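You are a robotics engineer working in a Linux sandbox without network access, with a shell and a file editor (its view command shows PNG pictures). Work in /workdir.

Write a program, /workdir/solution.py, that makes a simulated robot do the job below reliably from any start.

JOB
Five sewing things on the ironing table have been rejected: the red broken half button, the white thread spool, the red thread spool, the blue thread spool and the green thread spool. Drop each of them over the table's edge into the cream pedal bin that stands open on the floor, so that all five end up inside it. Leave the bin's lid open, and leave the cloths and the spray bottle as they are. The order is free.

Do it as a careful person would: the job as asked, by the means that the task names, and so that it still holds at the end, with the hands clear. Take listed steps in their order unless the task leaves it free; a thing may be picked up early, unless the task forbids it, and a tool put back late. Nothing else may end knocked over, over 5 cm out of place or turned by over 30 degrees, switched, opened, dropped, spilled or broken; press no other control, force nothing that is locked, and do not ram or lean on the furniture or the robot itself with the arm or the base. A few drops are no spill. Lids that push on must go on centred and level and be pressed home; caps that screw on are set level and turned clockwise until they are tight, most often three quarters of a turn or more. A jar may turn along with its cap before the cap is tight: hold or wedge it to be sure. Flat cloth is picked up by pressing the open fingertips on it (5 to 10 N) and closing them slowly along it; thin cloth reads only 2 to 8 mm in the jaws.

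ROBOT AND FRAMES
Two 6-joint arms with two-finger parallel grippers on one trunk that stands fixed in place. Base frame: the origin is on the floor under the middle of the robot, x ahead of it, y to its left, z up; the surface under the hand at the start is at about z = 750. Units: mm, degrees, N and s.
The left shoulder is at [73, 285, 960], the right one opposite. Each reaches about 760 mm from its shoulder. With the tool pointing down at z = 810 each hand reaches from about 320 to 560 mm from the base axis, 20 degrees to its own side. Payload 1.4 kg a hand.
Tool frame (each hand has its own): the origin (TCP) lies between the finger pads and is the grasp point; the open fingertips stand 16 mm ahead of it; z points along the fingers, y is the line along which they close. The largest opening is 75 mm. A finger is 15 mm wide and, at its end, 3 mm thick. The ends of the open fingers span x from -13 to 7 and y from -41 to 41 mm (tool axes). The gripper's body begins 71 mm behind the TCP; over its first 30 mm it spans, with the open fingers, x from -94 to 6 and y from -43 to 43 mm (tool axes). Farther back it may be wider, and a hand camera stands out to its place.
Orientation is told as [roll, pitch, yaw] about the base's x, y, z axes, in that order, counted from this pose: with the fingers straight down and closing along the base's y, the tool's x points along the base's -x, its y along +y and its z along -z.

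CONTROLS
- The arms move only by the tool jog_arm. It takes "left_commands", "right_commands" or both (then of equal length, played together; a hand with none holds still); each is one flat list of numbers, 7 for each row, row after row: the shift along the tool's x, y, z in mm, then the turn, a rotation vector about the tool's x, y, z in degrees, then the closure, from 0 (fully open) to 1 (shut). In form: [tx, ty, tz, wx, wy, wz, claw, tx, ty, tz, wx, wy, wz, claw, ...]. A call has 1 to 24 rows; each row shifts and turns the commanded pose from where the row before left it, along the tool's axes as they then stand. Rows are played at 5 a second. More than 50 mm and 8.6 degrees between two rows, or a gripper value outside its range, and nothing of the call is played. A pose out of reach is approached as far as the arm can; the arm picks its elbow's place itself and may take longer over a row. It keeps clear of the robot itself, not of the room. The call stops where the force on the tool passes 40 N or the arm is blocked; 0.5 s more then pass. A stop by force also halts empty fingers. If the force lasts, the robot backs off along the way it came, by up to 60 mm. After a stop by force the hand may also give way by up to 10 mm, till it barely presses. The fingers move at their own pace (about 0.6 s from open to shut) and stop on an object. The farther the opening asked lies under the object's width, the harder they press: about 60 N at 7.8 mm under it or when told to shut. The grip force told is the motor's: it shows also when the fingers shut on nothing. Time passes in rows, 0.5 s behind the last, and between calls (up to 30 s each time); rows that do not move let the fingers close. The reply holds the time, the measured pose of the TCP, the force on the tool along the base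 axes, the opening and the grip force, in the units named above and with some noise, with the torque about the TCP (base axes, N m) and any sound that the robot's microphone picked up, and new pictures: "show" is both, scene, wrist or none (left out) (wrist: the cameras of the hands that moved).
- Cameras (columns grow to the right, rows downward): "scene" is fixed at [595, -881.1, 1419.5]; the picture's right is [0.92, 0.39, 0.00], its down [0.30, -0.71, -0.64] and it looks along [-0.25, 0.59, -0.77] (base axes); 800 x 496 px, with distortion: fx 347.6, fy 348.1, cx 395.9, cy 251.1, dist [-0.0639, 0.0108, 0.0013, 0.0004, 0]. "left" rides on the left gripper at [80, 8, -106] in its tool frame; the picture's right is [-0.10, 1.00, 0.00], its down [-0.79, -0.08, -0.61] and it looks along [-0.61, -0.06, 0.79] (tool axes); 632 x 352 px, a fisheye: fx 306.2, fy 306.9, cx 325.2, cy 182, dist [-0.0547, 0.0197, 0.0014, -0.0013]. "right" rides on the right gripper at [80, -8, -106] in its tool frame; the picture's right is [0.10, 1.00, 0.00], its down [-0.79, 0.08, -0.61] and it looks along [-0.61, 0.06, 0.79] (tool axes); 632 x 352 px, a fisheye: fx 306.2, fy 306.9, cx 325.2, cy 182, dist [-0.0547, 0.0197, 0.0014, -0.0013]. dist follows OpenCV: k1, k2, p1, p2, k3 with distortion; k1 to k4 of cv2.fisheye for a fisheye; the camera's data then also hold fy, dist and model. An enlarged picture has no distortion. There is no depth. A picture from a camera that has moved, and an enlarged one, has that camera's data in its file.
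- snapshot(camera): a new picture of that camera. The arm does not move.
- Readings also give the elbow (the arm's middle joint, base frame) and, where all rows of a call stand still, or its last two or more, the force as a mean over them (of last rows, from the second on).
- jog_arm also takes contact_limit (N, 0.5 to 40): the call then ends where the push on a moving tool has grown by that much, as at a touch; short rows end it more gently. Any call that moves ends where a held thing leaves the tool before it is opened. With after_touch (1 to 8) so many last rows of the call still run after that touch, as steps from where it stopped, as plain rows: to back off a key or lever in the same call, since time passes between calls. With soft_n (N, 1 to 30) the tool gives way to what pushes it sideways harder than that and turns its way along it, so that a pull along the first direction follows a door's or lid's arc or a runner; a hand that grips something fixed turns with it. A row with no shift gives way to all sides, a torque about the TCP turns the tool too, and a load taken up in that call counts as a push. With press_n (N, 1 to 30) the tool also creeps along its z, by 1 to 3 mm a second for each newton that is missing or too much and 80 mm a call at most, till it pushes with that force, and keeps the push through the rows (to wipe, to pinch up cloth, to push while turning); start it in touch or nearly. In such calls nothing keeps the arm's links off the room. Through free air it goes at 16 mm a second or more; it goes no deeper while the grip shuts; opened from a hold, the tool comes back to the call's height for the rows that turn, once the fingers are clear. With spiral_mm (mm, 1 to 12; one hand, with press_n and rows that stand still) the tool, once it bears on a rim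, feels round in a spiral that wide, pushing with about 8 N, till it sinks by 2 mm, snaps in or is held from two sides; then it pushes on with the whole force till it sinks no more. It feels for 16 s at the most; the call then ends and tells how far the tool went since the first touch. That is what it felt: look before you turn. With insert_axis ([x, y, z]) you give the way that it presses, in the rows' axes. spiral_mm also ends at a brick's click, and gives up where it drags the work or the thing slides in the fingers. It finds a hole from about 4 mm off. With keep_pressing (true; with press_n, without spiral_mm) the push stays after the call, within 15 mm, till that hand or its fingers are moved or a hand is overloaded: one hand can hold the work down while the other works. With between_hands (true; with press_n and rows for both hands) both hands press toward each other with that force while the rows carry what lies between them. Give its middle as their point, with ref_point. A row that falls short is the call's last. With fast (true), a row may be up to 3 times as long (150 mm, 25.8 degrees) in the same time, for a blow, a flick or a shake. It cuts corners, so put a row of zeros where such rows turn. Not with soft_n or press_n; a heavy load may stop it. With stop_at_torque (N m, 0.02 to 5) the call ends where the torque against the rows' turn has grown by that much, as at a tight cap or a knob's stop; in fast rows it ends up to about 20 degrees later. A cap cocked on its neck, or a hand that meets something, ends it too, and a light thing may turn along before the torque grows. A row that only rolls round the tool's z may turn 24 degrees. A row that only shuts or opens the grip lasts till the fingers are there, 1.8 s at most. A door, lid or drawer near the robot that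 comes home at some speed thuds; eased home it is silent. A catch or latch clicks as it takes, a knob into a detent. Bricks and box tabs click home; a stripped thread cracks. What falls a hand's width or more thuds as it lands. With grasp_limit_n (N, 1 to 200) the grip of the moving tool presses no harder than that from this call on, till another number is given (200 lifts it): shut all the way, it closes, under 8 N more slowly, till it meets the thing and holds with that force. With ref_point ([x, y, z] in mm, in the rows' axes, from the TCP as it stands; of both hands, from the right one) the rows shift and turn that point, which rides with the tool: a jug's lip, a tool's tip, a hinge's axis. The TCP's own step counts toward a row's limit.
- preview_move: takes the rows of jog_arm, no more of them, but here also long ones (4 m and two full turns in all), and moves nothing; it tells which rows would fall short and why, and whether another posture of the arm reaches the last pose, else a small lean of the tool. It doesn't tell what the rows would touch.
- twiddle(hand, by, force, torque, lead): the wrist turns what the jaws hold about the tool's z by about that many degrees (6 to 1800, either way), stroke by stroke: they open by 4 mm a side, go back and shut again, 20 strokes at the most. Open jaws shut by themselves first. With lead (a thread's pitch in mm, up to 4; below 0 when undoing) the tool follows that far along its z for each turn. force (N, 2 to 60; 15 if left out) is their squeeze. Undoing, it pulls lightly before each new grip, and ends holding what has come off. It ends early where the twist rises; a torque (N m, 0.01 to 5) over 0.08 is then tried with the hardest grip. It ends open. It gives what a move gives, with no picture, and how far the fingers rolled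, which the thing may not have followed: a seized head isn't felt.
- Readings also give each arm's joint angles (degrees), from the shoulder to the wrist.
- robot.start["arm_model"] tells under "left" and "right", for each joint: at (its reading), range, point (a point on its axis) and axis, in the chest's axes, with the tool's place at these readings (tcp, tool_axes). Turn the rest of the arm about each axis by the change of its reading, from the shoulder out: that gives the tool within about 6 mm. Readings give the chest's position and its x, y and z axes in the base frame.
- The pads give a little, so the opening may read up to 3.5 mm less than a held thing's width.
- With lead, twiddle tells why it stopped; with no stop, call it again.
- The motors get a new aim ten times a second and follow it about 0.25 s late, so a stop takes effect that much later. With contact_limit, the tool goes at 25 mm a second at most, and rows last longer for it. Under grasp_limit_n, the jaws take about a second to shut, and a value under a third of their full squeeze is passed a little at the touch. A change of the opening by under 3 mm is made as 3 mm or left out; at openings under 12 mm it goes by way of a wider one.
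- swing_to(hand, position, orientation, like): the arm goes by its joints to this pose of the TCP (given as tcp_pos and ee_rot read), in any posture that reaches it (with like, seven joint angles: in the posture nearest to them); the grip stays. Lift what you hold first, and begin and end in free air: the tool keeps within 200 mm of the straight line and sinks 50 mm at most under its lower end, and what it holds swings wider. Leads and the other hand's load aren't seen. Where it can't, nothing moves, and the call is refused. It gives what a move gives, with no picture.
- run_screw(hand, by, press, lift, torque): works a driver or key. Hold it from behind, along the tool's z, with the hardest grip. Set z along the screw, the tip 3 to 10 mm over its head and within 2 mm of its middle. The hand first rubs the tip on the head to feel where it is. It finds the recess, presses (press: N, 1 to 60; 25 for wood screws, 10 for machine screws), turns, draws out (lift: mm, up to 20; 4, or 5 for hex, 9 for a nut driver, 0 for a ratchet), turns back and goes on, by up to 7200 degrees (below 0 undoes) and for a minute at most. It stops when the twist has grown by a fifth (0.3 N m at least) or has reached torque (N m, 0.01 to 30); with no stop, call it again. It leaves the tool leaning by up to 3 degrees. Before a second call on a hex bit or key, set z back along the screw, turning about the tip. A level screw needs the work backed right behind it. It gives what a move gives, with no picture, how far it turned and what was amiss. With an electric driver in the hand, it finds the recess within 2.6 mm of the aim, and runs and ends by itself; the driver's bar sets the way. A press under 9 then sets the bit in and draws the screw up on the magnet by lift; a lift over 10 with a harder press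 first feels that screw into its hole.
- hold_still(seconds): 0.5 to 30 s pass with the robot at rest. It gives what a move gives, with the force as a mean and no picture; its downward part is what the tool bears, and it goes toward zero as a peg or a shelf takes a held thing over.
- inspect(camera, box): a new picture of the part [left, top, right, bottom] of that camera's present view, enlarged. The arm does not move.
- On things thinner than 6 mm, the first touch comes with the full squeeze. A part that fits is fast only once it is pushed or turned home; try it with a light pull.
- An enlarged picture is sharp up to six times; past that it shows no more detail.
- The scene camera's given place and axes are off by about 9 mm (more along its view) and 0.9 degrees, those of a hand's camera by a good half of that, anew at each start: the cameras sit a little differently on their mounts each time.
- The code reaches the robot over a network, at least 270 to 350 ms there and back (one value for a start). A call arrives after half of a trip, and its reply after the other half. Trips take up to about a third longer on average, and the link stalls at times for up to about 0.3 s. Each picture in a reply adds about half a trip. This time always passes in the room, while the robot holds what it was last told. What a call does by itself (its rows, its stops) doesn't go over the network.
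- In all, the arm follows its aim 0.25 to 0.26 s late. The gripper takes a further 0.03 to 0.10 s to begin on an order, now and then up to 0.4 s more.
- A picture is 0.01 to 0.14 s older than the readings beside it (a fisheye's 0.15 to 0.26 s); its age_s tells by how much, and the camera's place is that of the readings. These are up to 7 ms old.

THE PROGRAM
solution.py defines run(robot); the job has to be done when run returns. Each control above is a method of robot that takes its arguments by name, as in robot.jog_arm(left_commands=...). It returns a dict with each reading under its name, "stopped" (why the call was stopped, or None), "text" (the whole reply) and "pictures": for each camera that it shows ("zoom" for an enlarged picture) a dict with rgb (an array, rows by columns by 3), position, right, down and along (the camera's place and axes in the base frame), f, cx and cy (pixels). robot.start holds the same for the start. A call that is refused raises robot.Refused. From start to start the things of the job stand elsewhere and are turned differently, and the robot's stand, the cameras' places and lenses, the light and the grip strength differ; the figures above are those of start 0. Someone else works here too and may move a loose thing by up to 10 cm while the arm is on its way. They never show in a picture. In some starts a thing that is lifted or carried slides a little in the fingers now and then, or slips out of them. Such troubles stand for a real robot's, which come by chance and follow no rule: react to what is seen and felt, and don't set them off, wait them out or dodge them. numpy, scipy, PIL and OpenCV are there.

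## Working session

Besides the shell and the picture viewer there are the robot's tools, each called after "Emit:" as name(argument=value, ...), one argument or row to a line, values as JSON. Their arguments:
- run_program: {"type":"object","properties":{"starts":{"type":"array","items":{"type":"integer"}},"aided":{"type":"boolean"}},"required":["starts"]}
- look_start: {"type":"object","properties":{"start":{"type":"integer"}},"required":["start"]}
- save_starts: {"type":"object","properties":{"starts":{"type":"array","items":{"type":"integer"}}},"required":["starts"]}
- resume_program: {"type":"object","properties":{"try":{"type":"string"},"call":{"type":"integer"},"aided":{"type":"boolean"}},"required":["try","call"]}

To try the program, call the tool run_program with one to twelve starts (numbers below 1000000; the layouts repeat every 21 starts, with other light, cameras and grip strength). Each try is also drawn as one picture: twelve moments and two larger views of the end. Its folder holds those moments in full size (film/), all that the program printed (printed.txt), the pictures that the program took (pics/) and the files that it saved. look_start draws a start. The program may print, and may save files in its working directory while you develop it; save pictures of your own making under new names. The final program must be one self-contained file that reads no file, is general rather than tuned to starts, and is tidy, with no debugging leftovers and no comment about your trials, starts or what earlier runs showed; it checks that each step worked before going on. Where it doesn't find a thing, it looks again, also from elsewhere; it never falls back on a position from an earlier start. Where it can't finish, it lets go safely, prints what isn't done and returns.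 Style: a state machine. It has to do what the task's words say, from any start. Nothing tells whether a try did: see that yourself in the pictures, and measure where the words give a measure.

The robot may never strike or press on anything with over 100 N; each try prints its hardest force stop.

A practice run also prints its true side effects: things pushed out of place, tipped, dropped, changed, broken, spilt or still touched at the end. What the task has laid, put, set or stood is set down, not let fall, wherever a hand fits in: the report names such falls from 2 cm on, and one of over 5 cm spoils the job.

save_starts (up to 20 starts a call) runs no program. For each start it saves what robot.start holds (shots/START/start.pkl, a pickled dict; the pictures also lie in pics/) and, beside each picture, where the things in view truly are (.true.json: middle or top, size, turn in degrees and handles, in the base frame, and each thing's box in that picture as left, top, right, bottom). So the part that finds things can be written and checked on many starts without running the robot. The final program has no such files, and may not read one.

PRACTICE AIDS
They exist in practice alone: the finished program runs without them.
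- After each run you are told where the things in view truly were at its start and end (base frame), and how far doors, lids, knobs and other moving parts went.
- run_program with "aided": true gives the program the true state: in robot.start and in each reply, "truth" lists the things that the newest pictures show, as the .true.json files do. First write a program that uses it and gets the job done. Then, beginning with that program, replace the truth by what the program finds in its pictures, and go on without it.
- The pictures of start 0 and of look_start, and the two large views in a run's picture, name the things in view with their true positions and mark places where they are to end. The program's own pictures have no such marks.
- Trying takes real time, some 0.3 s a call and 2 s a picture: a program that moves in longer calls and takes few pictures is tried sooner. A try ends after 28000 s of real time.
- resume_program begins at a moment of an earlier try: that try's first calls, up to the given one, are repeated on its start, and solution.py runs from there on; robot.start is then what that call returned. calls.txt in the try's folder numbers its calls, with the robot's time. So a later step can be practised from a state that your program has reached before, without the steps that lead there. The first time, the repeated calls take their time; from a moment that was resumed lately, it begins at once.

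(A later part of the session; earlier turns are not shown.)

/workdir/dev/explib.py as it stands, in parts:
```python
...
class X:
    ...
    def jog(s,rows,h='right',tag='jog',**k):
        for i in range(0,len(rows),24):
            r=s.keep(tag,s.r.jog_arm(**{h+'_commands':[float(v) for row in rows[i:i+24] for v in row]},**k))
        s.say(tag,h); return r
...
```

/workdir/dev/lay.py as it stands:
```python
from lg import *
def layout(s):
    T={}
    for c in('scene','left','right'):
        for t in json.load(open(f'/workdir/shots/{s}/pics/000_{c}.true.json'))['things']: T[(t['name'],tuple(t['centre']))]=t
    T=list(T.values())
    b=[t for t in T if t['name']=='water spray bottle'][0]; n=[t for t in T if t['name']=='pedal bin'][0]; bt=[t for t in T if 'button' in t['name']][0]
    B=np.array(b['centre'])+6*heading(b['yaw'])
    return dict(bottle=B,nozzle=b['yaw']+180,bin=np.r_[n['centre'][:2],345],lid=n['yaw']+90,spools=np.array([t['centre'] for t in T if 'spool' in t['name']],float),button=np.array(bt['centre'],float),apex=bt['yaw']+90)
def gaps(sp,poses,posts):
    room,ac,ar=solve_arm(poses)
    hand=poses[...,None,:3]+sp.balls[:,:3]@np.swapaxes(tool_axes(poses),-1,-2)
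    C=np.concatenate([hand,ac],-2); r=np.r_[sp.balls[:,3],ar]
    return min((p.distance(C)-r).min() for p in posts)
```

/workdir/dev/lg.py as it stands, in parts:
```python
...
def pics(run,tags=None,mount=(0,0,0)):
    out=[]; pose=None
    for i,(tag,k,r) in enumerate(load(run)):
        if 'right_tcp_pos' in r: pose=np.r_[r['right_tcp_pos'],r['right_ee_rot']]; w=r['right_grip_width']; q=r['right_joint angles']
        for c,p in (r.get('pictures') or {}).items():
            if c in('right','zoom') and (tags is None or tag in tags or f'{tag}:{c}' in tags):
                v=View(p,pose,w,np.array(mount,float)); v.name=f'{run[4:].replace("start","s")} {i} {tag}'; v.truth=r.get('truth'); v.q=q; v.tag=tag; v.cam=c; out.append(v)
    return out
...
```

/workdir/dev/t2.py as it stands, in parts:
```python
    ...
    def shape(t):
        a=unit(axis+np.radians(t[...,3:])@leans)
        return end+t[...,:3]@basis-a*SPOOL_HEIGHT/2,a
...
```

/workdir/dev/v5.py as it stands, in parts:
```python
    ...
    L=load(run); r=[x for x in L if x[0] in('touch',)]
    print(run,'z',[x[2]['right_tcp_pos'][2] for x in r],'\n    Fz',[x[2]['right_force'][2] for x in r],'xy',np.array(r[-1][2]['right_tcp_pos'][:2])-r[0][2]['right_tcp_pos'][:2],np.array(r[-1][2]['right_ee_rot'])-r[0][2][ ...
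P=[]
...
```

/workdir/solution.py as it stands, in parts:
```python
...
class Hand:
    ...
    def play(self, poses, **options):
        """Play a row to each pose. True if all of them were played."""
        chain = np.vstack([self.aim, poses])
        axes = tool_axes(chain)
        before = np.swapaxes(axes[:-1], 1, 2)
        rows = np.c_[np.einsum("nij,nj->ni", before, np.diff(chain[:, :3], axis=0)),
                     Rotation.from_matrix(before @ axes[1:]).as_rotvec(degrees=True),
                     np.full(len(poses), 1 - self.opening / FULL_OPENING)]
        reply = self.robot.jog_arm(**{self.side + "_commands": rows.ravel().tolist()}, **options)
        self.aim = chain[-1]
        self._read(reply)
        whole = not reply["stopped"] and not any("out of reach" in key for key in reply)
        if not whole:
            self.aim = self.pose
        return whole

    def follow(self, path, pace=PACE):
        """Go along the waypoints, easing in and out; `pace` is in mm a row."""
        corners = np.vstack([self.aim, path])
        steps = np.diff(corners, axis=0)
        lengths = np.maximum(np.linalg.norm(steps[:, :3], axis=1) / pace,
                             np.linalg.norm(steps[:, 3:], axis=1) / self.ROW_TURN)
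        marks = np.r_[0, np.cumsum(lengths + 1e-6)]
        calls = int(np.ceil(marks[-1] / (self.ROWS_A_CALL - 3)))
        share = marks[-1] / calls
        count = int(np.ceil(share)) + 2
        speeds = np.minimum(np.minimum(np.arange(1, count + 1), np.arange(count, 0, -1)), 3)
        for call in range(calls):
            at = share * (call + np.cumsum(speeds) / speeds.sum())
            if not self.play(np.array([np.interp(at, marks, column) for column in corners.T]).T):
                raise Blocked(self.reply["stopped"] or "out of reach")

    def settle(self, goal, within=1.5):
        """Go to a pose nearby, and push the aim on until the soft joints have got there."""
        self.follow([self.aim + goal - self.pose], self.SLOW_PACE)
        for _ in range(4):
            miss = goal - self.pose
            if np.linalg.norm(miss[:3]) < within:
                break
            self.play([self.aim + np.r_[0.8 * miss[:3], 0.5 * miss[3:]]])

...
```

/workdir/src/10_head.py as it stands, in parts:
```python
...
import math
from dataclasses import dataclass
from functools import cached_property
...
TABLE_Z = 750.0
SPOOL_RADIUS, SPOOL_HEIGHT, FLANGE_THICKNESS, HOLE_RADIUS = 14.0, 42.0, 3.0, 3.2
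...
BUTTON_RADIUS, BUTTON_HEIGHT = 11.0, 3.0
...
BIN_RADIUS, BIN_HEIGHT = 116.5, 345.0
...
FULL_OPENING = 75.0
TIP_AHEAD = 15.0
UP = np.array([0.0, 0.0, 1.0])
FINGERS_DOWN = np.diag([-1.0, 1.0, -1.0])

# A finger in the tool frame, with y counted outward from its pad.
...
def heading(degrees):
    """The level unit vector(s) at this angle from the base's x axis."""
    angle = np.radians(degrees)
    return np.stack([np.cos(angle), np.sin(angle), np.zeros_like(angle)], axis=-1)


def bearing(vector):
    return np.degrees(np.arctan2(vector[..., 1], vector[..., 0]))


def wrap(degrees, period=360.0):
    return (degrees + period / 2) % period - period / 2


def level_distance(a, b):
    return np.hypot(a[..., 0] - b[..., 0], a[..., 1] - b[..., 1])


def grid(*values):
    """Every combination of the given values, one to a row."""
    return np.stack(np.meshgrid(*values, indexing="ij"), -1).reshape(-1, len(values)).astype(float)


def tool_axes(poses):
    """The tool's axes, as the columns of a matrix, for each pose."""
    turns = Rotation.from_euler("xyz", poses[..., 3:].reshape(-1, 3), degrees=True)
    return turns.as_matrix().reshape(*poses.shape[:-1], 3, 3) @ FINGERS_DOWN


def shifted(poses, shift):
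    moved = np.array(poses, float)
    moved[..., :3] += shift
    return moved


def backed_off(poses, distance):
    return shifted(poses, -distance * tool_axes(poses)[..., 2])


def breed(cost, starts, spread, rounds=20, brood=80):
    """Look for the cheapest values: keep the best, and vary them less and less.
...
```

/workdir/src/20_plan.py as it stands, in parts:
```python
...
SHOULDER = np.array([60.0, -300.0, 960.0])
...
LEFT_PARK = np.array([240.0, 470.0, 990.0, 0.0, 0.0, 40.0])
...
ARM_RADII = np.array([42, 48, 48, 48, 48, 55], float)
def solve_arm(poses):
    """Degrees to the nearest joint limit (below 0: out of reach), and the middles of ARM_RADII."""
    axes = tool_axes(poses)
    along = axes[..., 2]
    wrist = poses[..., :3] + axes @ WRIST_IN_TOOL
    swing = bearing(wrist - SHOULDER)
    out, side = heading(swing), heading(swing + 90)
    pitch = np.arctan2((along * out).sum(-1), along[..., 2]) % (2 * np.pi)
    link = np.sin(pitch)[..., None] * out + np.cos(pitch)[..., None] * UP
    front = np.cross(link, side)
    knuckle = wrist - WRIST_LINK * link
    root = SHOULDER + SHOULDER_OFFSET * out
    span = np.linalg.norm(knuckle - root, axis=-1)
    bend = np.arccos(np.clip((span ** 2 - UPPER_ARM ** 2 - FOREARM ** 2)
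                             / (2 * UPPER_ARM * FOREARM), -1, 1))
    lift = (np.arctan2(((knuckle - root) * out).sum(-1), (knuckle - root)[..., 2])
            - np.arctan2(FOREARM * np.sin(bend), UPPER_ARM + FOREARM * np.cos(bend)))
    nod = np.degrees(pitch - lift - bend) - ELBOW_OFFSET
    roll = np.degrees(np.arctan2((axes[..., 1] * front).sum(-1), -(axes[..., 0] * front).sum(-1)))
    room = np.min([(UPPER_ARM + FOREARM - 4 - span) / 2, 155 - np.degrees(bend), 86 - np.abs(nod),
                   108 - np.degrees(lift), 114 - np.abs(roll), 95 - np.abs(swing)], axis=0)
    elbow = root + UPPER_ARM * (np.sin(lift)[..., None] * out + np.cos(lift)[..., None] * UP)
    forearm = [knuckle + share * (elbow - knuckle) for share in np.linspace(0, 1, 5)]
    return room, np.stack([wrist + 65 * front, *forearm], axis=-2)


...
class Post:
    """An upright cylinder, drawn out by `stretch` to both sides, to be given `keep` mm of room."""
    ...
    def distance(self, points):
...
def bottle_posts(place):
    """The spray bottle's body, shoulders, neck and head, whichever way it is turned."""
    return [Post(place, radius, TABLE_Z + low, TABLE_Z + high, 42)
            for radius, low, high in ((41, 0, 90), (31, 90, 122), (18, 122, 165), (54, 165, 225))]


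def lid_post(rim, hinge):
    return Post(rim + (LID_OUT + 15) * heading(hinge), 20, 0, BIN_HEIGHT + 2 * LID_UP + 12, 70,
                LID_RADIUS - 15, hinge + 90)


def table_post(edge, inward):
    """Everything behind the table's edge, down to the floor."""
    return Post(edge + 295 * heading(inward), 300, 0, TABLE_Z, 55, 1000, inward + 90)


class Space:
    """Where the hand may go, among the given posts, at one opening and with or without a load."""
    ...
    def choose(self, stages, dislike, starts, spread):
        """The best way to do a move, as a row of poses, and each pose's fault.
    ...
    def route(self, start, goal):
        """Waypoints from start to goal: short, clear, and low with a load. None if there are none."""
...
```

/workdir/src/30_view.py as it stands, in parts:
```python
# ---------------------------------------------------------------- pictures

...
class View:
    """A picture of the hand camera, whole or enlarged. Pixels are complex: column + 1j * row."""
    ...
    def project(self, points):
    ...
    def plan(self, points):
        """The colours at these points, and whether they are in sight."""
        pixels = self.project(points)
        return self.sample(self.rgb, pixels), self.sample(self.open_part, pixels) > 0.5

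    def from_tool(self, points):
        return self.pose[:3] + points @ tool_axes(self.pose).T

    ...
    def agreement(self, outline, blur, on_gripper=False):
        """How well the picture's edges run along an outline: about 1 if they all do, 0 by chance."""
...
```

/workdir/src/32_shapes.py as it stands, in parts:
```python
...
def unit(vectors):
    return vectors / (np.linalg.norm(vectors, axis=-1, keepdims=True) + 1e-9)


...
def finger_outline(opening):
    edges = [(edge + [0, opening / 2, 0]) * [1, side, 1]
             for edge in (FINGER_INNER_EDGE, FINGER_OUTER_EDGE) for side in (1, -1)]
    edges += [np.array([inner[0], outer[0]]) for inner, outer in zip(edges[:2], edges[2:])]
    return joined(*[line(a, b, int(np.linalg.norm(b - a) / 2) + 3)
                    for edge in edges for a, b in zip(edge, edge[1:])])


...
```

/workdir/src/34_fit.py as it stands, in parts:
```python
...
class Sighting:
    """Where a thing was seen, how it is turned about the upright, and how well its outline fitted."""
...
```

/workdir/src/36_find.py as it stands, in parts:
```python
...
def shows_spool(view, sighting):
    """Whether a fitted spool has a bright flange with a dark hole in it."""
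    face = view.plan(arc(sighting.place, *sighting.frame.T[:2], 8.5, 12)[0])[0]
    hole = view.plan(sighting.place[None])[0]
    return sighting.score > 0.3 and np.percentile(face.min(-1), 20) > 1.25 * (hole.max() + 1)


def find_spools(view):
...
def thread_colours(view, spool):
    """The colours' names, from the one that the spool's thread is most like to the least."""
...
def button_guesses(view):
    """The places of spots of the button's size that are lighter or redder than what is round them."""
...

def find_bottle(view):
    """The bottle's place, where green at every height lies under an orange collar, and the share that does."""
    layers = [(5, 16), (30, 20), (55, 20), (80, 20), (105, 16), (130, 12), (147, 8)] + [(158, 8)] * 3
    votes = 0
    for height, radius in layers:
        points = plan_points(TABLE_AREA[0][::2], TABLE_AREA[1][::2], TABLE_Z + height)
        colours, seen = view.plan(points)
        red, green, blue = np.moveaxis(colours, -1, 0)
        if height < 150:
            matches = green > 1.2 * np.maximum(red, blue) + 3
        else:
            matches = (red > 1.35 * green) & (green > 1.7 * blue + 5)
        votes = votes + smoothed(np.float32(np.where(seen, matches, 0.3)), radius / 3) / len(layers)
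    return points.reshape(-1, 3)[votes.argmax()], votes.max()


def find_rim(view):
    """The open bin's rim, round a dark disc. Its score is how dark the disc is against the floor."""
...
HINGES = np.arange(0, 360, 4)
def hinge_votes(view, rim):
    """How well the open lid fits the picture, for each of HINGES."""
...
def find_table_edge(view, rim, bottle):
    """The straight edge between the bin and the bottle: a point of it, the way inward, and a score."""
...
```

View /workdir/view/a.png

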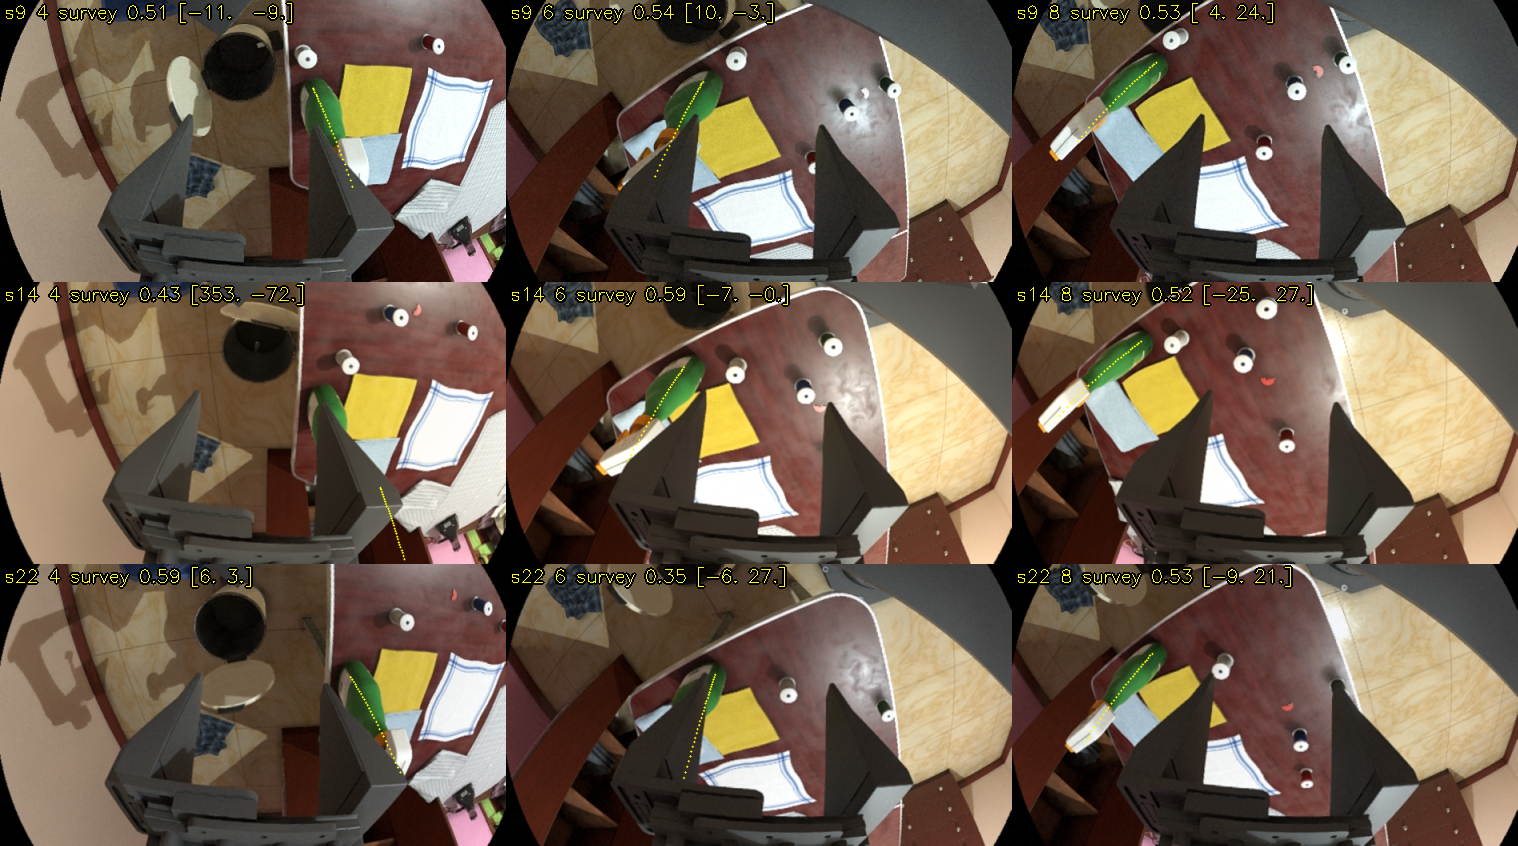

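```bash
cd /workdir/src; python - <<'E'
s=open('36_find.py').read()
s=s.replace("np.where(seen, matches, 0.3)","np.where(seen, matches, 0.15)")
s=s.replace('''def find_bottle(view):''','''def find_mount(views):
    """How far the hand camera sits from its told place, in the tool frame, judged by the fingers."""
    def cost(trials, share):
        total = 0
        for view in views:
            points, directions, weights = finger_outline(view.opening)
            outline = view.from_tool(points - trials[:, None]), directions @ tool_axes(view.pose).T, weights
            total = total + view.agreement(outline, 3 * share, on_gripper=True)
        return -total

    shifts = np.arange(-16, 17, 2)
    return breed(cost, grid(shifts, shifts, shifts), [2, 2, 2])[0]


def find_bottle(view):''')
open('36_find.py','w').write(s)
E
cat > 40_hand.py <<'E'
# ---------------------------------------------------------------- moving a hand

class Setback(Exception):
    """A step did not work."""


class Hand:
    """One arm and its camera. `aim` is the pose it was last told, `pose` the one it reads."""

    PACE, SLOW_PACE, ROW_TURN, ROWS_A_CALL = 36.0, 14.0, 7.0, 24
    ZOOM_HALF = 55

    def __init__(self, robot, side):
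        self.robot, self.side = robot, side
        self.opening, self.mount, self.heard_thud = FULL_OPENING, np.zeros(3), False
        self.aim = np.zeros(6)
        self._read(robot.start)
        self.aim = self.pose

    def _read(self, reply):
        self.pose = np.r_[reply[self.side + "_tcp_pos"], reply[self.side + "_ee_rot"]]
        self.pose[5] = self.aim[5] + wrap(self.pose[5] - self.aim[5])
        self.width = reply[self.side + "_grip_width"]
        self.heard_thud |= "thud" in str(reply.get("heard"))

    def play(self, poses, **options):
        """Play a row to each pose. Gives the reason if not all of them were played, else None."""
        chain = np.vstack([self.aim, poses])
        axes = tool_axes(chain)
        before = np.swapaxes(axes[:-1], 1, 2)
        rows = np.c_[np.einsum("nij,nj->ni", before, np.diff(chain[:, :3], axis=0)),
                     Rotation.from_matrix(before @ axes[1:]).as_rotvec(degrees=True),
                     np.full(len(poses), 1 - self.opening / FULL_OPENING)]
        reply = self.robot.jog_arm(**{self.side + "_commands": rows.ravel().tolist()}, **options)
        self.aim = chain[-1]
        self._read(reply)
        trouble = reply["stopped"] or next((key for key in reply if "out of reach" in key), None)
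        if trouble:
            self.aim = self.pose
        return trouble

    def follow(self, path, pace=PACE):
        """Go along the waypoints, easing in and out; `pace` is in mm a row."""
        corners = np.vstack([self.aim, path])
        steps = np.diff(corners, axis=0)
        lengths = np.maximum(np.linalg.norm(steps[:, :3], axis=1) / pace,
                             np.linalg.norm(steps[:, 3:], axis=1) / self.ROW_TURN)
        marks = np.r_[0, np.cumsum(lengths + 1e-6)]
        calls = int(np.ceil(marks[-1] / (self.ROWS_A_CALL - 3)))
        share = marks[-1] / calls
        count = int(np.ceil(share)) + 2
        speeds = np.minimum(np.minimum(np.arange(1, count + 1), np.arange(count, 0, -1)), 3)
        for call in range(calls):
            at = share * (call + np.cumsum(speeds) / speeds.sum())
            trouble = self.play(np.array([np.interp(at, marks, column) for column in corners.T]).T)
            if trouble:
                raise Setback(f"a move ended early: {trouble}")

    def settle(self, goal, within):
        """Go to a pose nearby, and push the aim on until the soft joints have got there."""
        self.follow([self.aim + goal - self.pose], self.SLOW_PACE)
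        for _ in range(5):
            miss = goal - self.pose
            if np.linalg.norm(miss[:3]) < within:
                break
            self.follow([self.aim + np.r_[0.8 * miss[:3], 0.5 * miss[3:]]], self.SLOW_PACE)

    def touch_down(self, expected_z):
        """Sink in small steps until the hand rests on something at about the expected height."""
        stalled = 0
        for _ in range(12):
            before = self.pose[2]
            self.follow([shifted(self.aim, -2.5 * UP)])
            stalled = stalled + 1 if before - self.pose[2] < 0.7 else 0
            if stalled >= 2 and self.pose[2] < expected_z + 3:
                return
        raise Setback("the fingertips did not find the table")

    def set_opening(self, opening, **options):
        self.opening = opening
        self.play([self.aim], **options)

    def wait(self, seconds):
        self._read(self.robot.hold_still(seconds=seconds))

    def look(self):
        picture = self.robot.snapshot(camera=self.side)["pictures"][self.side]
        return View(picture, self.pose, self.width, self.mount)

    def zoom(self, view, point):
        """An enlarged picture of what lies round a point in the present view."""
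        pixel, half = view.project(point), self.ZOOM_HALF
        middle = np.clip([pixel.real, pixel.imag], half, np.array(view.rgb.shape[1::-1]) - half)
        box = np.r_[middle - half, middle + half].astype(int).tolist()
        picture = self.robot.inspect(camera=self.side, box=box)["pictures"]["zoom"]
        return View(picture, self.pose, self.width, self.mount)


E
cat > 50_moves.py <<'E'
# ---------------------------------------------------------------- choosing poses

HOVERS = (130, 60)
DROP_Z = 440.0
SHAFT_HEIGHTS = (650.0, 540.0, DROP_Z)


@dataclass(frozen=True)
class Grip:
    """How a kind of thing is taken, and the widths that tell of a sound hold."""
    opening: float
    force: float
    narrowest: float
    widest: float
    floor: float


GRIPS = {STANDING_SPOOL: Grip(56, 30, 20, 31, TABLE_Z + 3), LYING_SPOOL: Grip(52, 30, 20, 31, TABLE_Z - 2),
         BUTTON: Grip(36, 20, 10, 24, TABLE_Z - 10)}


def lookout(swing, yaw):
    """A pose close to the shoulder, with the fingers higher than anything on the table."""
    return np.r_[(SHOULDER + 210 * heading(swing))[:2], 1015, 0, 0, yaw]


def spool_post(spool):
    if spool.shape is STANDING_SPOOL:
        return Post(spool.place, SPOOL_RADIUS, TABLE_Z, spool.shape.z, 25)
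    return Post(spool.place, 18, TABLE_Z, TABLE_Z + 2 * SPOOL_RADIUS, 25, 8, spool.turn)


def angle_trials(place, rolls, pitches):
    """Rows of roll, pitch and yaw to begin a search with, for a pose near `place`."""
    return grid(rolls, pitches, bearing(place - SHOULDER) + np.arange(-110, 111, 10))


def awkwardness(place, angles):
    roll, pitch, yaw = angles.T
    return (roll / 12) ** 2 + (pitch / 30) ** 2 + np.abs(yaw - bearing(place - SHOULDER)) / 200


def grasp_poses(thing, angles):
    """The poses that have the thing between the pads, one for each row of roll, pitch and yaw."""
    poses = np.c_[np.tile(thing.place, (len(angles), 1)), angles]
    if thing.shape is not BUTTON:
        return shifted(poses, (-13 if thing.shape is STANDING_SPOOL else 5) * UP)
    across = np.abs(np.sin(np.radians(angles[:, 2:] - thing.turn)))
    middle = (1 + 3 * across) * heading(thing.turn) - BUTTON_HEIGHT * UP
    lowest_part = np.clip(0.5 - angles[:, 1:2] / 4, -4, 4)
    axes = tool_axes(poses)
    return shifted(poses, middle - lowest_part * axes[..., 0] - TIP_AHEAD * axes[..., 2])


def lift_poses(grasp):
    return [shifted(grasp, 12 * UP), shifted(backed_off(grasp, 50), 12 * UP)]


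def plan_grasp(thing, posts, avoid, near=None):
    """Roll, pitch and yaw for taking a thing, with the way in clear and the camera's view free.

    They keep off the yaws in `avoid`, and close to the angles `near` of an earlier plan.
    """
    def stages(trials):
        poses = grasp_poses(thing, trials)
        return np.stack([backed_off(poses, back) for back in (0, 30, *HOVERS)] + lift_poses(poses), 1)

    def dislike(trials):
        roll, pitch, yaw = trials.T
        rating = awkwardness(thing.place, trials) + sum(3 * np.exp(-((yaw - bad) / 25) ** 2) for bad in avoid)
        if thing.shape is BUTTON:
            rating += (roll / 2) ** 2 + (pitch / 15) ** 2 + (wrap(yaw - thing.turn, 90) / 6) ** 2
            rating += WIDE_DISLIKE * np.cos(np.radians(yaw - thing.turn)) ** 2
        elif thing.shape is LYING_SPOOL:
            rating += (roll / 5) ** 2 + (wrap(yaw - thing.turn, 180) / 10) ** 2
        if near is not None:
            rating += (((trials - near) / 15) ** 2).sum(-1)
        poses = stages(trials)[:, 2:4]
        eyes = poses[..., :3] + tool_axes(poses) @ CAMERA_IN_TOOL
        sight = np.linspace(thing.place - 10 * UP, eyes, 12)[:9]
        return rating + sum(np.maximum(1 - post.distance(sight).min((0, 2)) / 15, 0) for post in posts)

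    grip = GRIPS[thing.shape]
    starts = angle_trials(thing.place, [0], np.arange(-45, 31, 7.5)) if near is None else near[None]
    poses, faults = Space(posts, grip.opening, grip.floor).choose(stages, dislike, starts, [5, 5, 8])
    if faults.max() > 5:
        raise Setback("no room for the hand")
    return poses[0, 3:]


def plan_viewpoint(place, posts):
    """A pose from which a place on the table is seen from close by; None if there is none."""
    def stages(trials):
        return backed_off(np.c_[np.tile(place, (len(trials), 1)), trials], 160)[:, None]

    poses, faults = Space(posts, floor=TABLE_Z + 80).choose(
        stages, lambda trials: awkwardness(place, trials), angle_trials(place, [0], [-30, -15, 0]), [5, 5, 8])
    return poses[0] if faults[0] == 0 else None


def plan_bin_view(rim, yaw, posts):
    """A pose above the bin, with about this yaw, from which the rim is seen beside the fingers."""
    def stages(trials):
        return np.c_[rim[:2] + trials[:, :2], np.full(len(trials), TABLE_Z + 85), trials[:, 2:]][:, None]

    def dislike(trials):
        poses = stages(trials)[:, 0]
        toward = np.einsum("nij,ni->nj", tool_axes(poses), unit(rim - poses[:, :3]))
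        return ((((toward[:, :2] - [-0.26, 0]) / 0.08) ** 2).sum(-1) + ((trials[:, :2] / 60) ** 2).sum(-1)
                + ((trials[:, 4] - yaw) / 15) ** 2)

    starts = grid([-120, -60, 0], [0], [0], [0, 15], yaw + np.arange(-40, 41, 20))
    poses, faults = Space(posts).choose(stages, dislike, starts, [25, 25, 4, 4, 8])
    if faults[0] > 0:
        raise Setback("the bin is out of reach")
    return poses[0]


def plan_shaft(rim, space, near=None):
    """Poses straight above each other that lead down to the bin's mouth, one for each of SHAFT_HEIGHTS."""
    heights = np.r_[SHAFT_HEIGHTS, 730, 595, 490]

    def stages(trials):
        poses = np.c_[rim[:2] + trials[:, :2], np.zeros(len(trials)), trials[:, 2:]]
        return poses[:, None] + heights[:, None] * np.eye(6)[2]

    def dislike(trials):
        rating = (np.hypot(*trials[:, :2].T) / 40) ** 4 + 0.3 * awkwardness(rim, trials[:, 2:])
        return rating if near is None else rating + (((trials[:, 2:] - near) / 20) ** 2).sum(-1)

    angles = angle_trials(rim, [-15, 0, 15], [-40, -25, -10, 5]) if near is None else near[None]
    poses, faults = space.choose(stages, dislike, np.pad(angles, ((0, 0), (2, 0))), [15, 15, 5, 5, 8])
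    return poses[:len(SHAFT_HEIGHTS)], faults[:len(SHAFT_HEIGHTS)]


E
cat > 60_job.py <<'E'
# ---------------------------------------------------------------- the job

SPOOL_NAMES = {colour: f"{colour} thread spool" for colour in ("white", "red", "blue", "green")}
BUTTON_NAME = "red half button"
LOOKOUTS = [lookout(*angles) for angles in ((-45, -55), (-20, 15), (15, 15), (45, 50))]
MORE_LOOKOUTS = [lookout(*angles) for angles in ((30, 0), (10, 60), (-10, -35), (-35, -10), (-65, -40))]
TABLE_SPOTS = [np.r_[(SHOULDER + radius * heading(swing))[:2], TABLE_Z] for radius, swing in (
    (260, -15), (280, 15), (330, 50), (470, 60), (480, 35), (460, 10), (580, 20), (580, 50))]


@dataclass
class Bin:
    """What is known of the bin: as seen from the pose `view_pose`, which is above it."""
    rim: np.ndarray
    view_pose: np.ndarray = None
    hinge: float = 0.0
    table: Post = None


class Job:
    """The state machine. Each state is a method that gives the next one, or None at the end."""

    MOST_SETBACKS, MOST_TRIES = 20, 5

    def __init__(self, robot):
        self.robot, self.hand = robot, Hand(robot, "right")
        self.to_do = [*SPOOL_NAMES.values(), BUTTON_NAME]
        self.bin = self.bottle_seen = None
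        self.bottle, self.neighbours = None, []      # obstacles, as they lie relative to the target
        self.target = self.name = self.grasp = None  # the thing in work, and the pose that takes it
        self.first_sighted, self.confirmed = None, False
        self.holding = False
        self.tries = []                              # the grasps tried since a thing last went in the bin
        self.way_out = []                            # the poses that lead back to free air
        self.setbacks = 0

    def run(self):
        state = self.make_room
        while state:
            try:
                state = state()
            except (Setback, self.robot.Refused) as setback:
                print(f"{state.__name__}: {setback}")
                self.setbacks += 1
                state = self.recover if self.setbacks < self.MOST_SETBACKS + 3 else None
        print("Not in the bin: " + ", ".join(self.to_do) if self.to_do else "All five things are in the bin.")

    # States

    def make_room(self):
        """Take the left hand aside, and the right one up over all that stands on the table."""
        left = Hand(self.robot, "left")
        _, y, z = left.pose[:3]
        left.follow([[285, max(y, 150), z, 0, 0, 0], [290, max(y, 300), 990, 0, 0, 20], LEFT_PARK])
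        self.hand.follow([shifted(self.hand.pose, max(1005 - self.hand.pose[2], 0) * UP)])
        return self.survey

    def survey(self):
        """Look round from above: learn where the camera sits, and find the bin and the bottle."""
        views = [self.look_from(pose) for pose in LOOKOUTS[::-1]]
        correction = find_mount(views)
        self.hand.mount = self.hand.mount + correction
        views = [View(view.picture, view.pose, view.opening, self.hand.mount) for view in views]
        rims, bottles = [find_rim(view) for view in views], [find_bottle(view) for view in views]
        for pose in [*MORE_LOOKOUTS[::-1], None]:
            (rim, darkness), (bottle, share) = (max(found, key=lambda pair: pair[1]) for found in (rims, bottles))
            if darkness > 0.6 and share > 0.4:
                break
            if pose is None:
                raise Setback("the bin or the spray bottle is not to be seen")
            view = self.look_from(pose)
            rims.append(find_rim(view))
            bottles.append(find_bottle(view))
        self.bin, self.bottle_seen = Bin(rim.place), bottle
        self.look_at_bottle()
        return self.inspect_bin

    def inspect_bin(self):
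        """From above the bin, find its rim, the side its lid stands on, and the table's edge beside it."""
        rim, votes, looks = self.bin.rim, 0, []
        self.bin.view_pose = None
        for turn in (-145, -90):
            pose = plan_bin_view(rim, bearing(self.bottle - rim) + turn, self.obstacles())
            view = self.look_from(pose)
            rim = self.sight_rim(view)
            votes = votes + hinge_votes(view, rim)
            looks.append(find_table_edge(view, rim, self.bottle))
        edge, inward, score = max(looks, key=lambda look: look[2])
        if score < 0.22:
            raise Setback("the table's edge is not to be seen")
        self.bin = Bin(rim, pose, HINGES[votes.argmax()], table_post(edge, inward))
        return self.lower if self.holding else self.search

    def search(self):
        """Find the next thing: a spool if there is one, else the button."""
        self.hand.opening = FULL_OPENING
        finders = [self.spools_in] if set(self.to_do) - {BUTTON_NAME} else []
        finders += [self.buttons_in] if BUTTON_NAME in self.to_do else []
        for finder in finders:
            for view in self.views_of_table():
                spools = find_spools(view)
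                things = [thing for thing in finder(view, spools) if len(self.tries_at(thing)) < self.MOST_TRIES]
                if things:
                    self.target = max(things, key=lambda thing: level_distance(thing.place, self.bottle)
                                      - 300 * len(self.tries_at(thing)))
                    self.neighbours = [spool for spool in spools if spool is not self.target]
                    self.confirmed = (self.first_sighted is not None
                                      and level_distance(self.target.place, self.first_sighted) < 8)
                    self.first_sighted = self.target.place
                    return self.approach
        return self.finish

    def approach(self):
        """Come closer in stages, with a new look and a new plan at each."""
        avoid, angles = [tried[5] for tried in self.tries_at(self.target)], None
        self.tries.append(np.r_[self.target.place, 0, 0, np.inf])
        self.hand.opening = GRIPS[self.target.shape].opening
        for back, most_shift in zip(HOVERS, (60 if self.confirmed else 30, 15)):
            angles = plan_grasp(self.target, self.obstacles(), avoid, angles)
            hover = backed_off(grasp_poses(self.target, angles[None])[0], back)
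            self.go_to(hover, self.obstacles() + self.target_posts())
            self.resight(self.hand.look(), most_shift)
        self.grasp = self.tries[-1] = grasp_poses(self.target, angles[None])[0]
        self.way_out = [backed_off(self.grasp, HOVERS[-1])]
        return self.close_in

    def close_in(self):
        """Bring the open fingers round the thing, until the camera shows it right between them."""
        on_table = self.target.shape is BUTTON
        if on_table:
            self.hand.settle(backed_off(self.grasp, 12), 2.0)
            self.measure()
        for _ in range(4):
            if on_table:
                self.hand.settle(shifted(self.grasp, 4 * UP), 0.8)
                self.hand.touch_down(self.grasp[2])
            else:
                self.hand.settle(self.grasp, 1.5)
            self.measure()
            miss = np.abs((self.grasp - self.hand.pose)[:3] @ tool_axes(self.grasp))
            if (miss < ([2, 4, 4] if on_table else [3, 3, 4])).all():
                return self.grip
        raise Setback(f"the fingers could not be lined up with the {self.name}")

    def grip(self):
        """Shut the fingers, lift, and check the hold both times."""
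        grip = GRIPS[self.target.shape]
        self.hand.set_opening(0, grasp_limit_n=grip.force)
        self.hand.wait(0.5)
        if not grip.narrowest < self.hand.width < grip.widest:
            raise Setback(f"the fingers missed the {self.name}")
        self.holding, self.hand.heard_thud = True, False
        self.way_out = lift_poses(self.grasp)
        self.withdraw()
        self.check_hold()
        return self.carry

    def carry(self):
        """Take the thing over the bin, and see that the bin still stands where it stood."""
        rim = self.sight_rim(self.look_from(self.bin.view_pose))
        self.check_hold()
        moved = level_distance(rim, self.bin.rim) > 30
        self.bin.rim = rim
        return self.inspect_bin if moved else self.lower

    def lower(self):
        """Go down between the table and the lid in stages, with a new look at the rim at each."""
        rim, angles = self.bin.rim, None
        for stage in range(len(SHAFT_HEIGHTS)):
            if stage:
                sighting = fit(self.hand.look(), RIM, rim, 30)
                rim = sighting.place if sighting.score > 0.2 else rim
            posts = bottle_posts(self.bottle_seen) + [self.bin.table, lid_post(rim, self.bin.hinge)]
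            space = Space(posts, GRIPS[self.target.shape].opening, BIN_HEIGHT + 30)
            poses, faults = plan_shaft(rim, space, angles)
            if faults[stage] > 0 and stage:
                break
            path = self.plan_route(poses[stage], space)
            self.way_out = [*path[-2::-1], *self.way_out]
            self.hand.follow(path[1:])
            angles = poses[stage, 3:]
        if level_distance(self.hand.pose, rim) > BIN_RADIUS - 45:
            raise Setback("the hand is not over the bin's mouth")
        self.check_hold()
        return self.release

    def release(self):
        """Let the thing drop, and listen for it to land."""
        self.hand.heard_thud = False
        self.hand.set_opening(GRIPS[self.target.shape].opening)
        self.hand.wait(0.5 if self.hand.heard_thud else 2.0)
        self.holding = False
        if not self.hand.heard_thud:
            raise Setback(f"the {self.name} was not heard to land")
        self.tick_off()
        self.withdraw()
        return self.search

    def recover(self):
        """After a setback: get back into free air, and go on from what the hand holds."""
        if self.holding and self.hand.width < 2:
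            self.holding = False
            self.hand.wait(1.0)
            if self.hand.heard_thud and level_distance(self.hand.pose, self.bin.rim) < BIN_RADIUS - 30:
                self.tick_off()
        if self.target and not self.holding:
            self.hand.set_opening(GRIPS[self.target.shape].opening)
        self.withdraw()
        if self.setbacks >= self.MOST_SETBACKS:
            return self.put_back if self.holding else self.finish
        if self.bin is None:
            return self.survey
        if self.bin.view_pose is None:
            return self.inspect_bin
        return self.carry if self.holding else self.search

    def put_back(self):
        """Set the thing down where it was taken, as it can't be brought to the bin."""
        low, high = lift_poses(self.grasp)
        self.go_to(high, self.obstacles())
        self.hand.follow([low, self.grasp], Hand.SLOW_PACE)
        self.hand.set_opening(GRIPS[self.target.shape].opening)
        self.holding, self.way_out = False, [high]
        self.withdraw()
        return self.finish

    def finish(self):
        """Leave the hand high up, clear of everything."""
        self.go_to(LOOKOUTS[0], self.obstacles())

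    # Moving

    def obstacles(self):
        bottle = [] if self.bottle is None else bottle_posts(self.bottle)
        return bottle + [spool_post(spool) for spool in self.neighbours]

    def target_posts(self):
        return [] if self.target.shape is BUTTON else [spool_post(self.target)]

    def plan_route(self, goal, space):
        path = space.route(self.hand.aim, goal)
        if path is None:
            raise Setback("no clear way")
        return path

    def go_to(self, goal, posts):
        opening = self.hand.width if self.holding else self.hand.opening
        floor = TABLE_Z + (18 if self.holding else 30)
        self.hand.follow(self.plan_route(goal, Space(posts, opening, floor, self.holding))[1:])

    def withdraw(self):
        if self.way_out:
            low = self.hand.pose[2] < TABLE_Z - 20
            self.hand.follow(self.way_out, Hand.PACE if low else Hand.SLOW_PACE)
            self.way_out = []

    # Looking

    def look_from(self, pose):
        self.go_to(pose, self.obstacles())
        return self.hand.look()

    def look_at_bottle(self):
        """A view with the bottle between the fingers; its place is taken anew from it."""
        swing = bearing(self.bottle_seen - SHOULDER)
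        view = self.look_from(lookout(swing, swing))
        place, share = find_bottle(view)
        if share > 0.5:
            self.bottle_seen = place
        self.bottle, self.neighbours = self.bottle_seen, []
        return view

    def views_of_table(self):
        """Views from one place after another: first from high up, then from close by."""
        yield self.look_at_bottle()
        for pose in LOOKOUTS[2:] + MORE_LOOKOUTS[:-1] + LOOKOUTS[:1]:
            yield self.look_from(pose)
        for spot in TABLE_SPOTS:
            pose = plan_viewpoint(spot, self.obstacles())
            if pose is not None:
                yield self.look_from(pose)

    def spools_in(self, _, spools):
        return spools

    def buttons_in(self, view, _):
        for guess in button_guesses(view):
            sighting = fit(self.hand.zoom(view, guess), BUTTON, guess, 6)
            if sighting.score > 0.45:
                return [sighting]
        return []

    def sight_rim(self, view):
        rim, darkness = find_rim(view)
        if darkness < 0.4 or rim.score < 0.2:
            self.bin = self.bin if self.holding else None
            raise Setback("the bin's rim is not to be seen")
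        return rim.place

    def resight(self, view, most_shift):
        """Find the target again. The readings' error differs from pose to pose, so all else shifts with it."""
        spools = find_spools(view)
        if self.target.shape is BUTTON:
            found, self.name = self.buttons_in(view, spools), BUTTON_NAME
        else:
            direct = fit(view, self.target.shape, self.target.place, 0.6 * most_shift)
            found = spools + [direct] * bool(shows_spool(view, direct))
        seen = min(found, key=lambda thing: level_distance(thing.place, self.target.place), default=None)
        if seen is None or level_distance(seen.place, self.target.place) > most_shift:
            raise Setback("the thing is not where it was seen")
        shift = seen.place - self.target.place
        spools = [spool for spool in spools if level_distance(spool.place, seen.place) > 25]
        remembered = [replace(spool, place=spool.place + shift) for spool in self.neighbours]
        self.neighbours = spools + [old for old in remembered
                                    if all(level_distance(old.place, new.place) > 30 for new in spools)]
        self.target, self.bottle = seen, self.bottle + shift
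        if seen.shape is not BUTTON:
            names = [SPOOL_NAMES[colour] for colour in thread_colours(view, seen)]
            self.name = next(name for name in names if name in self.to_do)

    def measure(self):
        """Take the target's place anew from close by, and the grasp with it."""
        view = self.hand.look()
        if self.target.shape is BUTTON:
            view = self.hand.zoom(view, self.target.place)
        sighting = fit(view, self.target.shape, self.target.place, 8)
        if sighting.score < 0.3:
            raise Setback(f"the {self.name} is not between the fingers")
        self.target = sighting
        self.grasp = grasp_poses(sighting, self.grasp[None, 3:])[0]

    # Keeping count

    def check_hold(self):
        if self.hand.width < 2:
            raise Setback(f"the {self.name} has slipped out")

    def tries_at(self, thing):
        return [tried for tried in self.tries if level_distance(tried, thing.place) < 45]

    def tick_off(self):
        print(f"The {self.name} is in the bin.")
        self.to_do.remove(self.name)
        self.tries = [tried for tried in self.tries if level_distance(tried, self.grasp) > 45]


def run(robot):
    Job(robot).run()
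E
python - <<'E'
s=open('/workdir/src/10_head.py').read()
s=s.replace("from dataclasses import dataclass","from dataclasses import dataclass, replace").replace("TIP_AHEAD = 15.0\n","TIP_AHEAD = 15.0\nCAMERA_IN_TOOL = np.array([80.0, -8.0, -106.0])\nWIDE_DISLIKE = 0.5\n")
open('/workdir/src/10_head.py','w').write(s)
E
cd ../dev; cat > u2.py <<'E'
from lay import *
def gaps(sp,poses,posts):
    room,arm=solve_arm(poses)
    hand=poses[...,None,:3]+sp.balls[:,:3]@np.swapaxes(tool_axes(poses),-1,-2)
    C=np.concatenate([hand,arm],-2); r=np.r_[sp.balls[:,3],ARM_RADII]
    return min((p.distance(C)-r).min() for p in posts)
I=lambda a:str(np.round(a).astype(int).tolist()).replace(' ','')
def rt(sp,a,b,posts):
    p=sp.route(a,b)
    if p is None: return 'NOROUTE'
    return '%d/%d'%(len(p),gaps(sp,np.vstack([np.linspace(u,v,20) for u,v in zip(p,p[1:])]),posts))
for s in range(int(sys.argv[1]),21,2):
    t0=time.time(); T=layout(s); B=T['bottle']; bp=bottle_posts(B); out=[]
    sw=bearing(B-SHOULDER); lo=lookout(sw,sw)
    V=[plan_bin_view(T['bin'],bearing(B-T['bin'])+t,bp) for t in(-145,-90)]
    inward=T['nozzle']+90; tp=table_post(B-50*heading(inward),inward); lp=lid_post(T['bin'],T['lid'])
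    sp=Space(bp+[tp,lp],56,375); P,F=plan_shaft(T['bin'],sp)
    out.append('view %s %s %s shaft %s f%s lid %d tab %d room %d in %s'%(rt(Space(bp),lo,V[0],bp),I(np.r_[V[0][:2]-T['bin'][:2],V[0][3:]]),I(np.r_[V[1][:2]-T['bin'][:2],V[1][3:]]),I(np.r_[P[0,:2]-T['bin'][:2],P[0,3:]]),I(F.max()),gaps(sp,P,[lp]),gaps(sp,P,[tp]),solve_arm(P)[0].min(),rt(sp,V[1],P[0],bp+[tp,lp])))
    S=sorted([Sighting(STANDING_SPOOL,np.r_[p[:2],792],0) for p in T['spools']],key=lambda q:-level_distance(q.place,B))+[Sighting(BUTTON,np.r_[T['button'][:2],753],T['apex'])]
    for j,q in enumerate(S):
        posts=bp+[spool_post(o) for o in S[j+1:-1]]
        try: a=plan_grasp(q,posts,[])
        except Setback: out.append('NOROOM'); continue
        g=grasp_poses(q,a[None])[0]; op=GRIPS[q.shape].opening
        out.append('%s g%d %s %s'%(I(a),gaps(Space([],op),np.array([backed_off(g,d) for d in(0,30,60,130)]),posts),rt(Space(posts,op,780),lo,backed_off(g,130),bp),rt(Space(posts,25,768,True),lift_poses(g)[1],V[1],bp)))
    print(s,out[0],'\n     ',' | '.join(out[1:]),'%.0fs'%(time.time()-t0),flush=True)
E
(python u2.py 0 > /tmp/o0 2>&1 &) ; python u2.py 1 > /tmp/o1 2>&1; sleep 12; cat /tmp/o0 /tmp/o1
```

```text
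0 view 5/4 [0,0,0,15,-83] [0,0,0,15,-28] shaft [-5,5,0,-5,-50] f0 lid 72 tab 76 room 7 in 2/74 
      [0,-19,33] g54 2/44 5/41 | [0,-5,38] g86 2/48 5/40 | [0,1,43] g92 2/52 5/41 | [0,0,18] g121 2/24 5/40 | [0,0,-34] g138 2/32 5/39 17s
2 view 2/15 [0,0,0,15,-92] [-4,3,0,14,-37] shaft [-13,5,3,-7,-96] f0 lid 69 tab 87 room 7 in 2/87 
      [0,0,35] g150 2/65 5/40 | [1,17,75] g23 2/46 5/40 | [-4,18,10] g22 2/6 5/33 | [-1,5,29] g41 2/18 5/37 | [0,0,-47] g127 2/44 5/37 13s
4 view 2/4 [-2,-2,0,15,-92] [-4,-2,1,15,-37] shaft [-22,-6,3,-24,-49] f0 lid 68 tab 53 room 11 in 2/49 
      [0,0,27] g30 2/62 5/38 | [0,-5,17] g77 2/45 5/38 | [-1,15,87] g24 2/50 5/38 | [-7,7,28] g37 2/16 5/33 | [0,-5,-40] g153 2/49 5/40 13s
6 view 2/14 [0,0,0,15,-94] [-1,1,0,15,-39] shaft [0,10,0,-8,-48] f0 lid 69 tab 98 room 7 in 2/98 
      [-1,-7,68] g24 2/65 5/40 | [1,-9,-22] g24 2/53 5/38 | [0,-17,17] g96 2/49 5/42 | [0,0,2] g43 2/12 5/36 | [0,0,10] g236 2/66 5/38 13s
8 view 5/2 [0,0,0,15,-79] [0,0,0,15,-24] shaft [-9,0,-1,-7,11] f0 lid 69 tab 54 room 7 in 2/51 
      [0,-8,22] g103 2/28 5/40 | [-7,23,70] g4 2/42 5/39 | [3,18,94] g23 2/42 5/41 | [0,5,13] g68 5/3 5/43 | [0,0,87] g94 2/39 5/40 17s
10 view 5/4 [0,0,0,15,-86] [-1,0,0,15,-31] shaft [-4,4,0,-4,-53] f0 lid 72 tab 90 room 7 in 2/89 
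      [0,-8,30] g111 2/40 5/41 | [0,0,45] g39 5/4 5/41 | [0,9,41] g82 2/47 5/40 | [0,14,11] g56 5/3 5/39 | [0,0,58] g207 2/51 5/41 20s
12 view 5/17 [0,0,0,15,-85] [0,0,0,15,-30] shaft [-8,5,0,-8,-50] f0 lid 69 tab 114 room 7 in 2/100 
      [0,-1,37] g51 2/42 5/40 | [0,0,43] g38 5/1 5/41 | [0,0,27] g107 2/36 5/41 | [-1,5,1] g41 5/14 5/41 | [0,0,128] g277 2/47 5/41 21s
14 view 2/-17 [-10,-7,1,16,-88] [-14,-12,2,14,-33] shaft [-25,-20,4,-42,8] f0 lid 69 tab 48 room 6 in 5/48 
      [0,0,21] g109 2/54 5/41 | [0,29,72] g22 2/47 5/40 | [0,8,5] g53 2/28 5/38 | [-12,20,46] g22 2/21 5/39 | [0,1,22] g158 2/47 5/41 16s
16 view 2/18 [1,0,0,15,-92] [0,0,0,15,-37] shaft [-11,-1,1,1,-91] f0 lid 69 tab 125 room 8 in 2/107 
      [0,-17,29] g64 2/42 5/41 | [0,-2,-6] g24 2/27 5/43 | [0,-2,17] g79 2/16 5/39 | [0,1,15] g48 2/14 5/41 | [0,3,18] g150 2/41 5/36 13s
18 view 5/2 [0,0,0,15,-88] [0,0,0,15,-33] shaft [4,5,0,-2,-50] f0 lid 69 tab 61 room 7 in 2/61 
      [0,-13,31] g62 2/40 5/42 | [0,-1,35] g81 2/45 5/40 | [0,2,30] g28 2/43 5/42 | [0,9,21] g104 2/26 5/40 | [0,0,32] g213 2/49 5/40 15s
20 view 2/3 [0,0,0,15,-81] [0,0,0,15,-26] shaft [1,11,0,-9,-52] f0 lid 69 tab 102 room 7 in 2/102 
      [0,-5,30] g76 2/40 5/41 | [1,19,108] g23 2/49 5/41 | [0,0,30] g52 2/43 5/41 | [0,7,15] g78 5/3 5/41 | [0,0,24] g110 2/27 5/41 15s
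1 view 2/28 [0,0,0,15,-98] [-1,1,0,15,-43] shaft [-8,7,1,1,-155] f0 lid 69 tab 121 room 7 in 2/111 
      [0,-30,25] g23 2/63 5/38 | [0,0,35] g37 2/65 5/38 | [0,-5,24] g135 2/56 5/41 | [-2,1,5] g41 2/13 5/37 | [0,0,-48] g138 2/40 5/37 15s
3 view 5/2 [0,0,0,15,-87] [0,0,0,15,-32] shaft [-11,-3,2,2,-84] f0 lid 69 tab 55 room 10 in 2/57 
      [0,0,42] g55 2/34 5/41 | [0,9,46] g53 2/37 5/39 | [0,-3,25] g95 5/16 5/41 | [0,7,22] g42 5/3 5/41 | [0,0,101] g173 2/44 5/41 20s
5 view 5/4 [0,0,0,15,-82] [0,0,0,15,-27] shaft [-4,6,-1,-4,19] f0 lid 70 tab 59 room 7 in 2/57 
      [0,-8,26] g96 2/35 5/41 | [0,9,35] g78 2/42 5/41 | [0,0,11] g78 5/7 5/42 | [-2,13,15] g41 5/3 5/42 | [0,0,112] g238 2/51 5/40 20s
7 view 2/2 [-9,19,1,12,-85] [-11,14,-1,13,-29] shaft [5,10,-7,-5,46] f0 lid 67 tab 54 room 6 in 5/54 
      [0,6,30] g53 2/58 5/40 | [0,6,8] g30 2/33 5/38 | [3,21,71] g23 2/33 5/38 | [-9,22,48] g26 2/19 5/39 | [0,0,45] g264 5/15 5/40 18s
9 view 5/13 [0,0,0,15,-86] [0,1,0,15,-31] shaft [-8,10,-1,-7,-42] f0 lid 66 tab 52 room 10 in 2/48 
      [0,13,44] g24 5/1 5/40 | [0,10,40] g24 2/34 5/41 | [0,0,15] g133 5/16 5/41 | [-9,34,65] g9 5/2 5/36 | [0,11,49] g186 2/43 5/40 23s
11 view 5/5 [0,0,0,15,-94] [0,0,0,15,-39] shaft [3,-9,0,1,-82] f0 lid 69 tab 54 room 7 in 2/56 
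      [0,23,47] g24 2/28 5/40 | [0,0,19] g57 2/28 5/40 | [-7,16,6] g17 5/3 5/39 | [0,9,37] g42 5/3 5/38 | [0,12,27] g191 2/40 5/37 20s
13 view 2/9 [0,0,0,15,-86] [0,0,0,15,-31] shaft [-4,5,0,-3,-45] f0 lid 72 tab 93 room 7 in 2/89 
      [0,-12,37] g92 2/54 5/41 | [0,1,30] g24 2/31 5/41 | [0,2,44] g24 2/37 5/38 | [0,0,12] g46 2/5 5/36 | [0,0,1] g160 2/42 5/39 13s
15 view 2/17 [-4,6,1,14,-90] [-8,9,0,13,-34] shaft [-9,7,0,-13,-56] f0 lid 69 tab 127 room 7 in 2/99 
      [1,11,73] g24 2/65 5/37 | [0,0,19] g86 2/48 5/39 | [0,8,19] g63 2/47 5/40 | [-3,9,37] g40 2/19 5/37 | [0,14,4] g61 2/19 5/25 13s
17 view 2/-5 [0,0,0,15,-80] [0,0,0,15,-25] shaft [-16,2,4,-7,-80] f0 lid 68 tab 78 room 9 in 2/78 
      [0,-27,27] g58 2/34 5/42 | [0,-7,35] g86 2/45 5/42 | [0,2,34] g81 2/45 5/45 | [0,0,9] g55 5/19 5/40 | [0,-8,38] g220 2/54 5/41 16s
19 view 2/41 [-57,2,6,10,-48] [-80,-18,0,4,9] shaft [-32,-20,4,-35,0] f0 lid 93 tab 49 room 1 in 2/46 
      [0,-11,63] g34 2/150 5/41 | [0,-23,55] g67 2/124 5/41 | [0,-2,20] g24 2/62 5/42 | [0,-12,38] g50 2/37 5/41 | [0,-26,77] g172 2/133 5/39 13s
```

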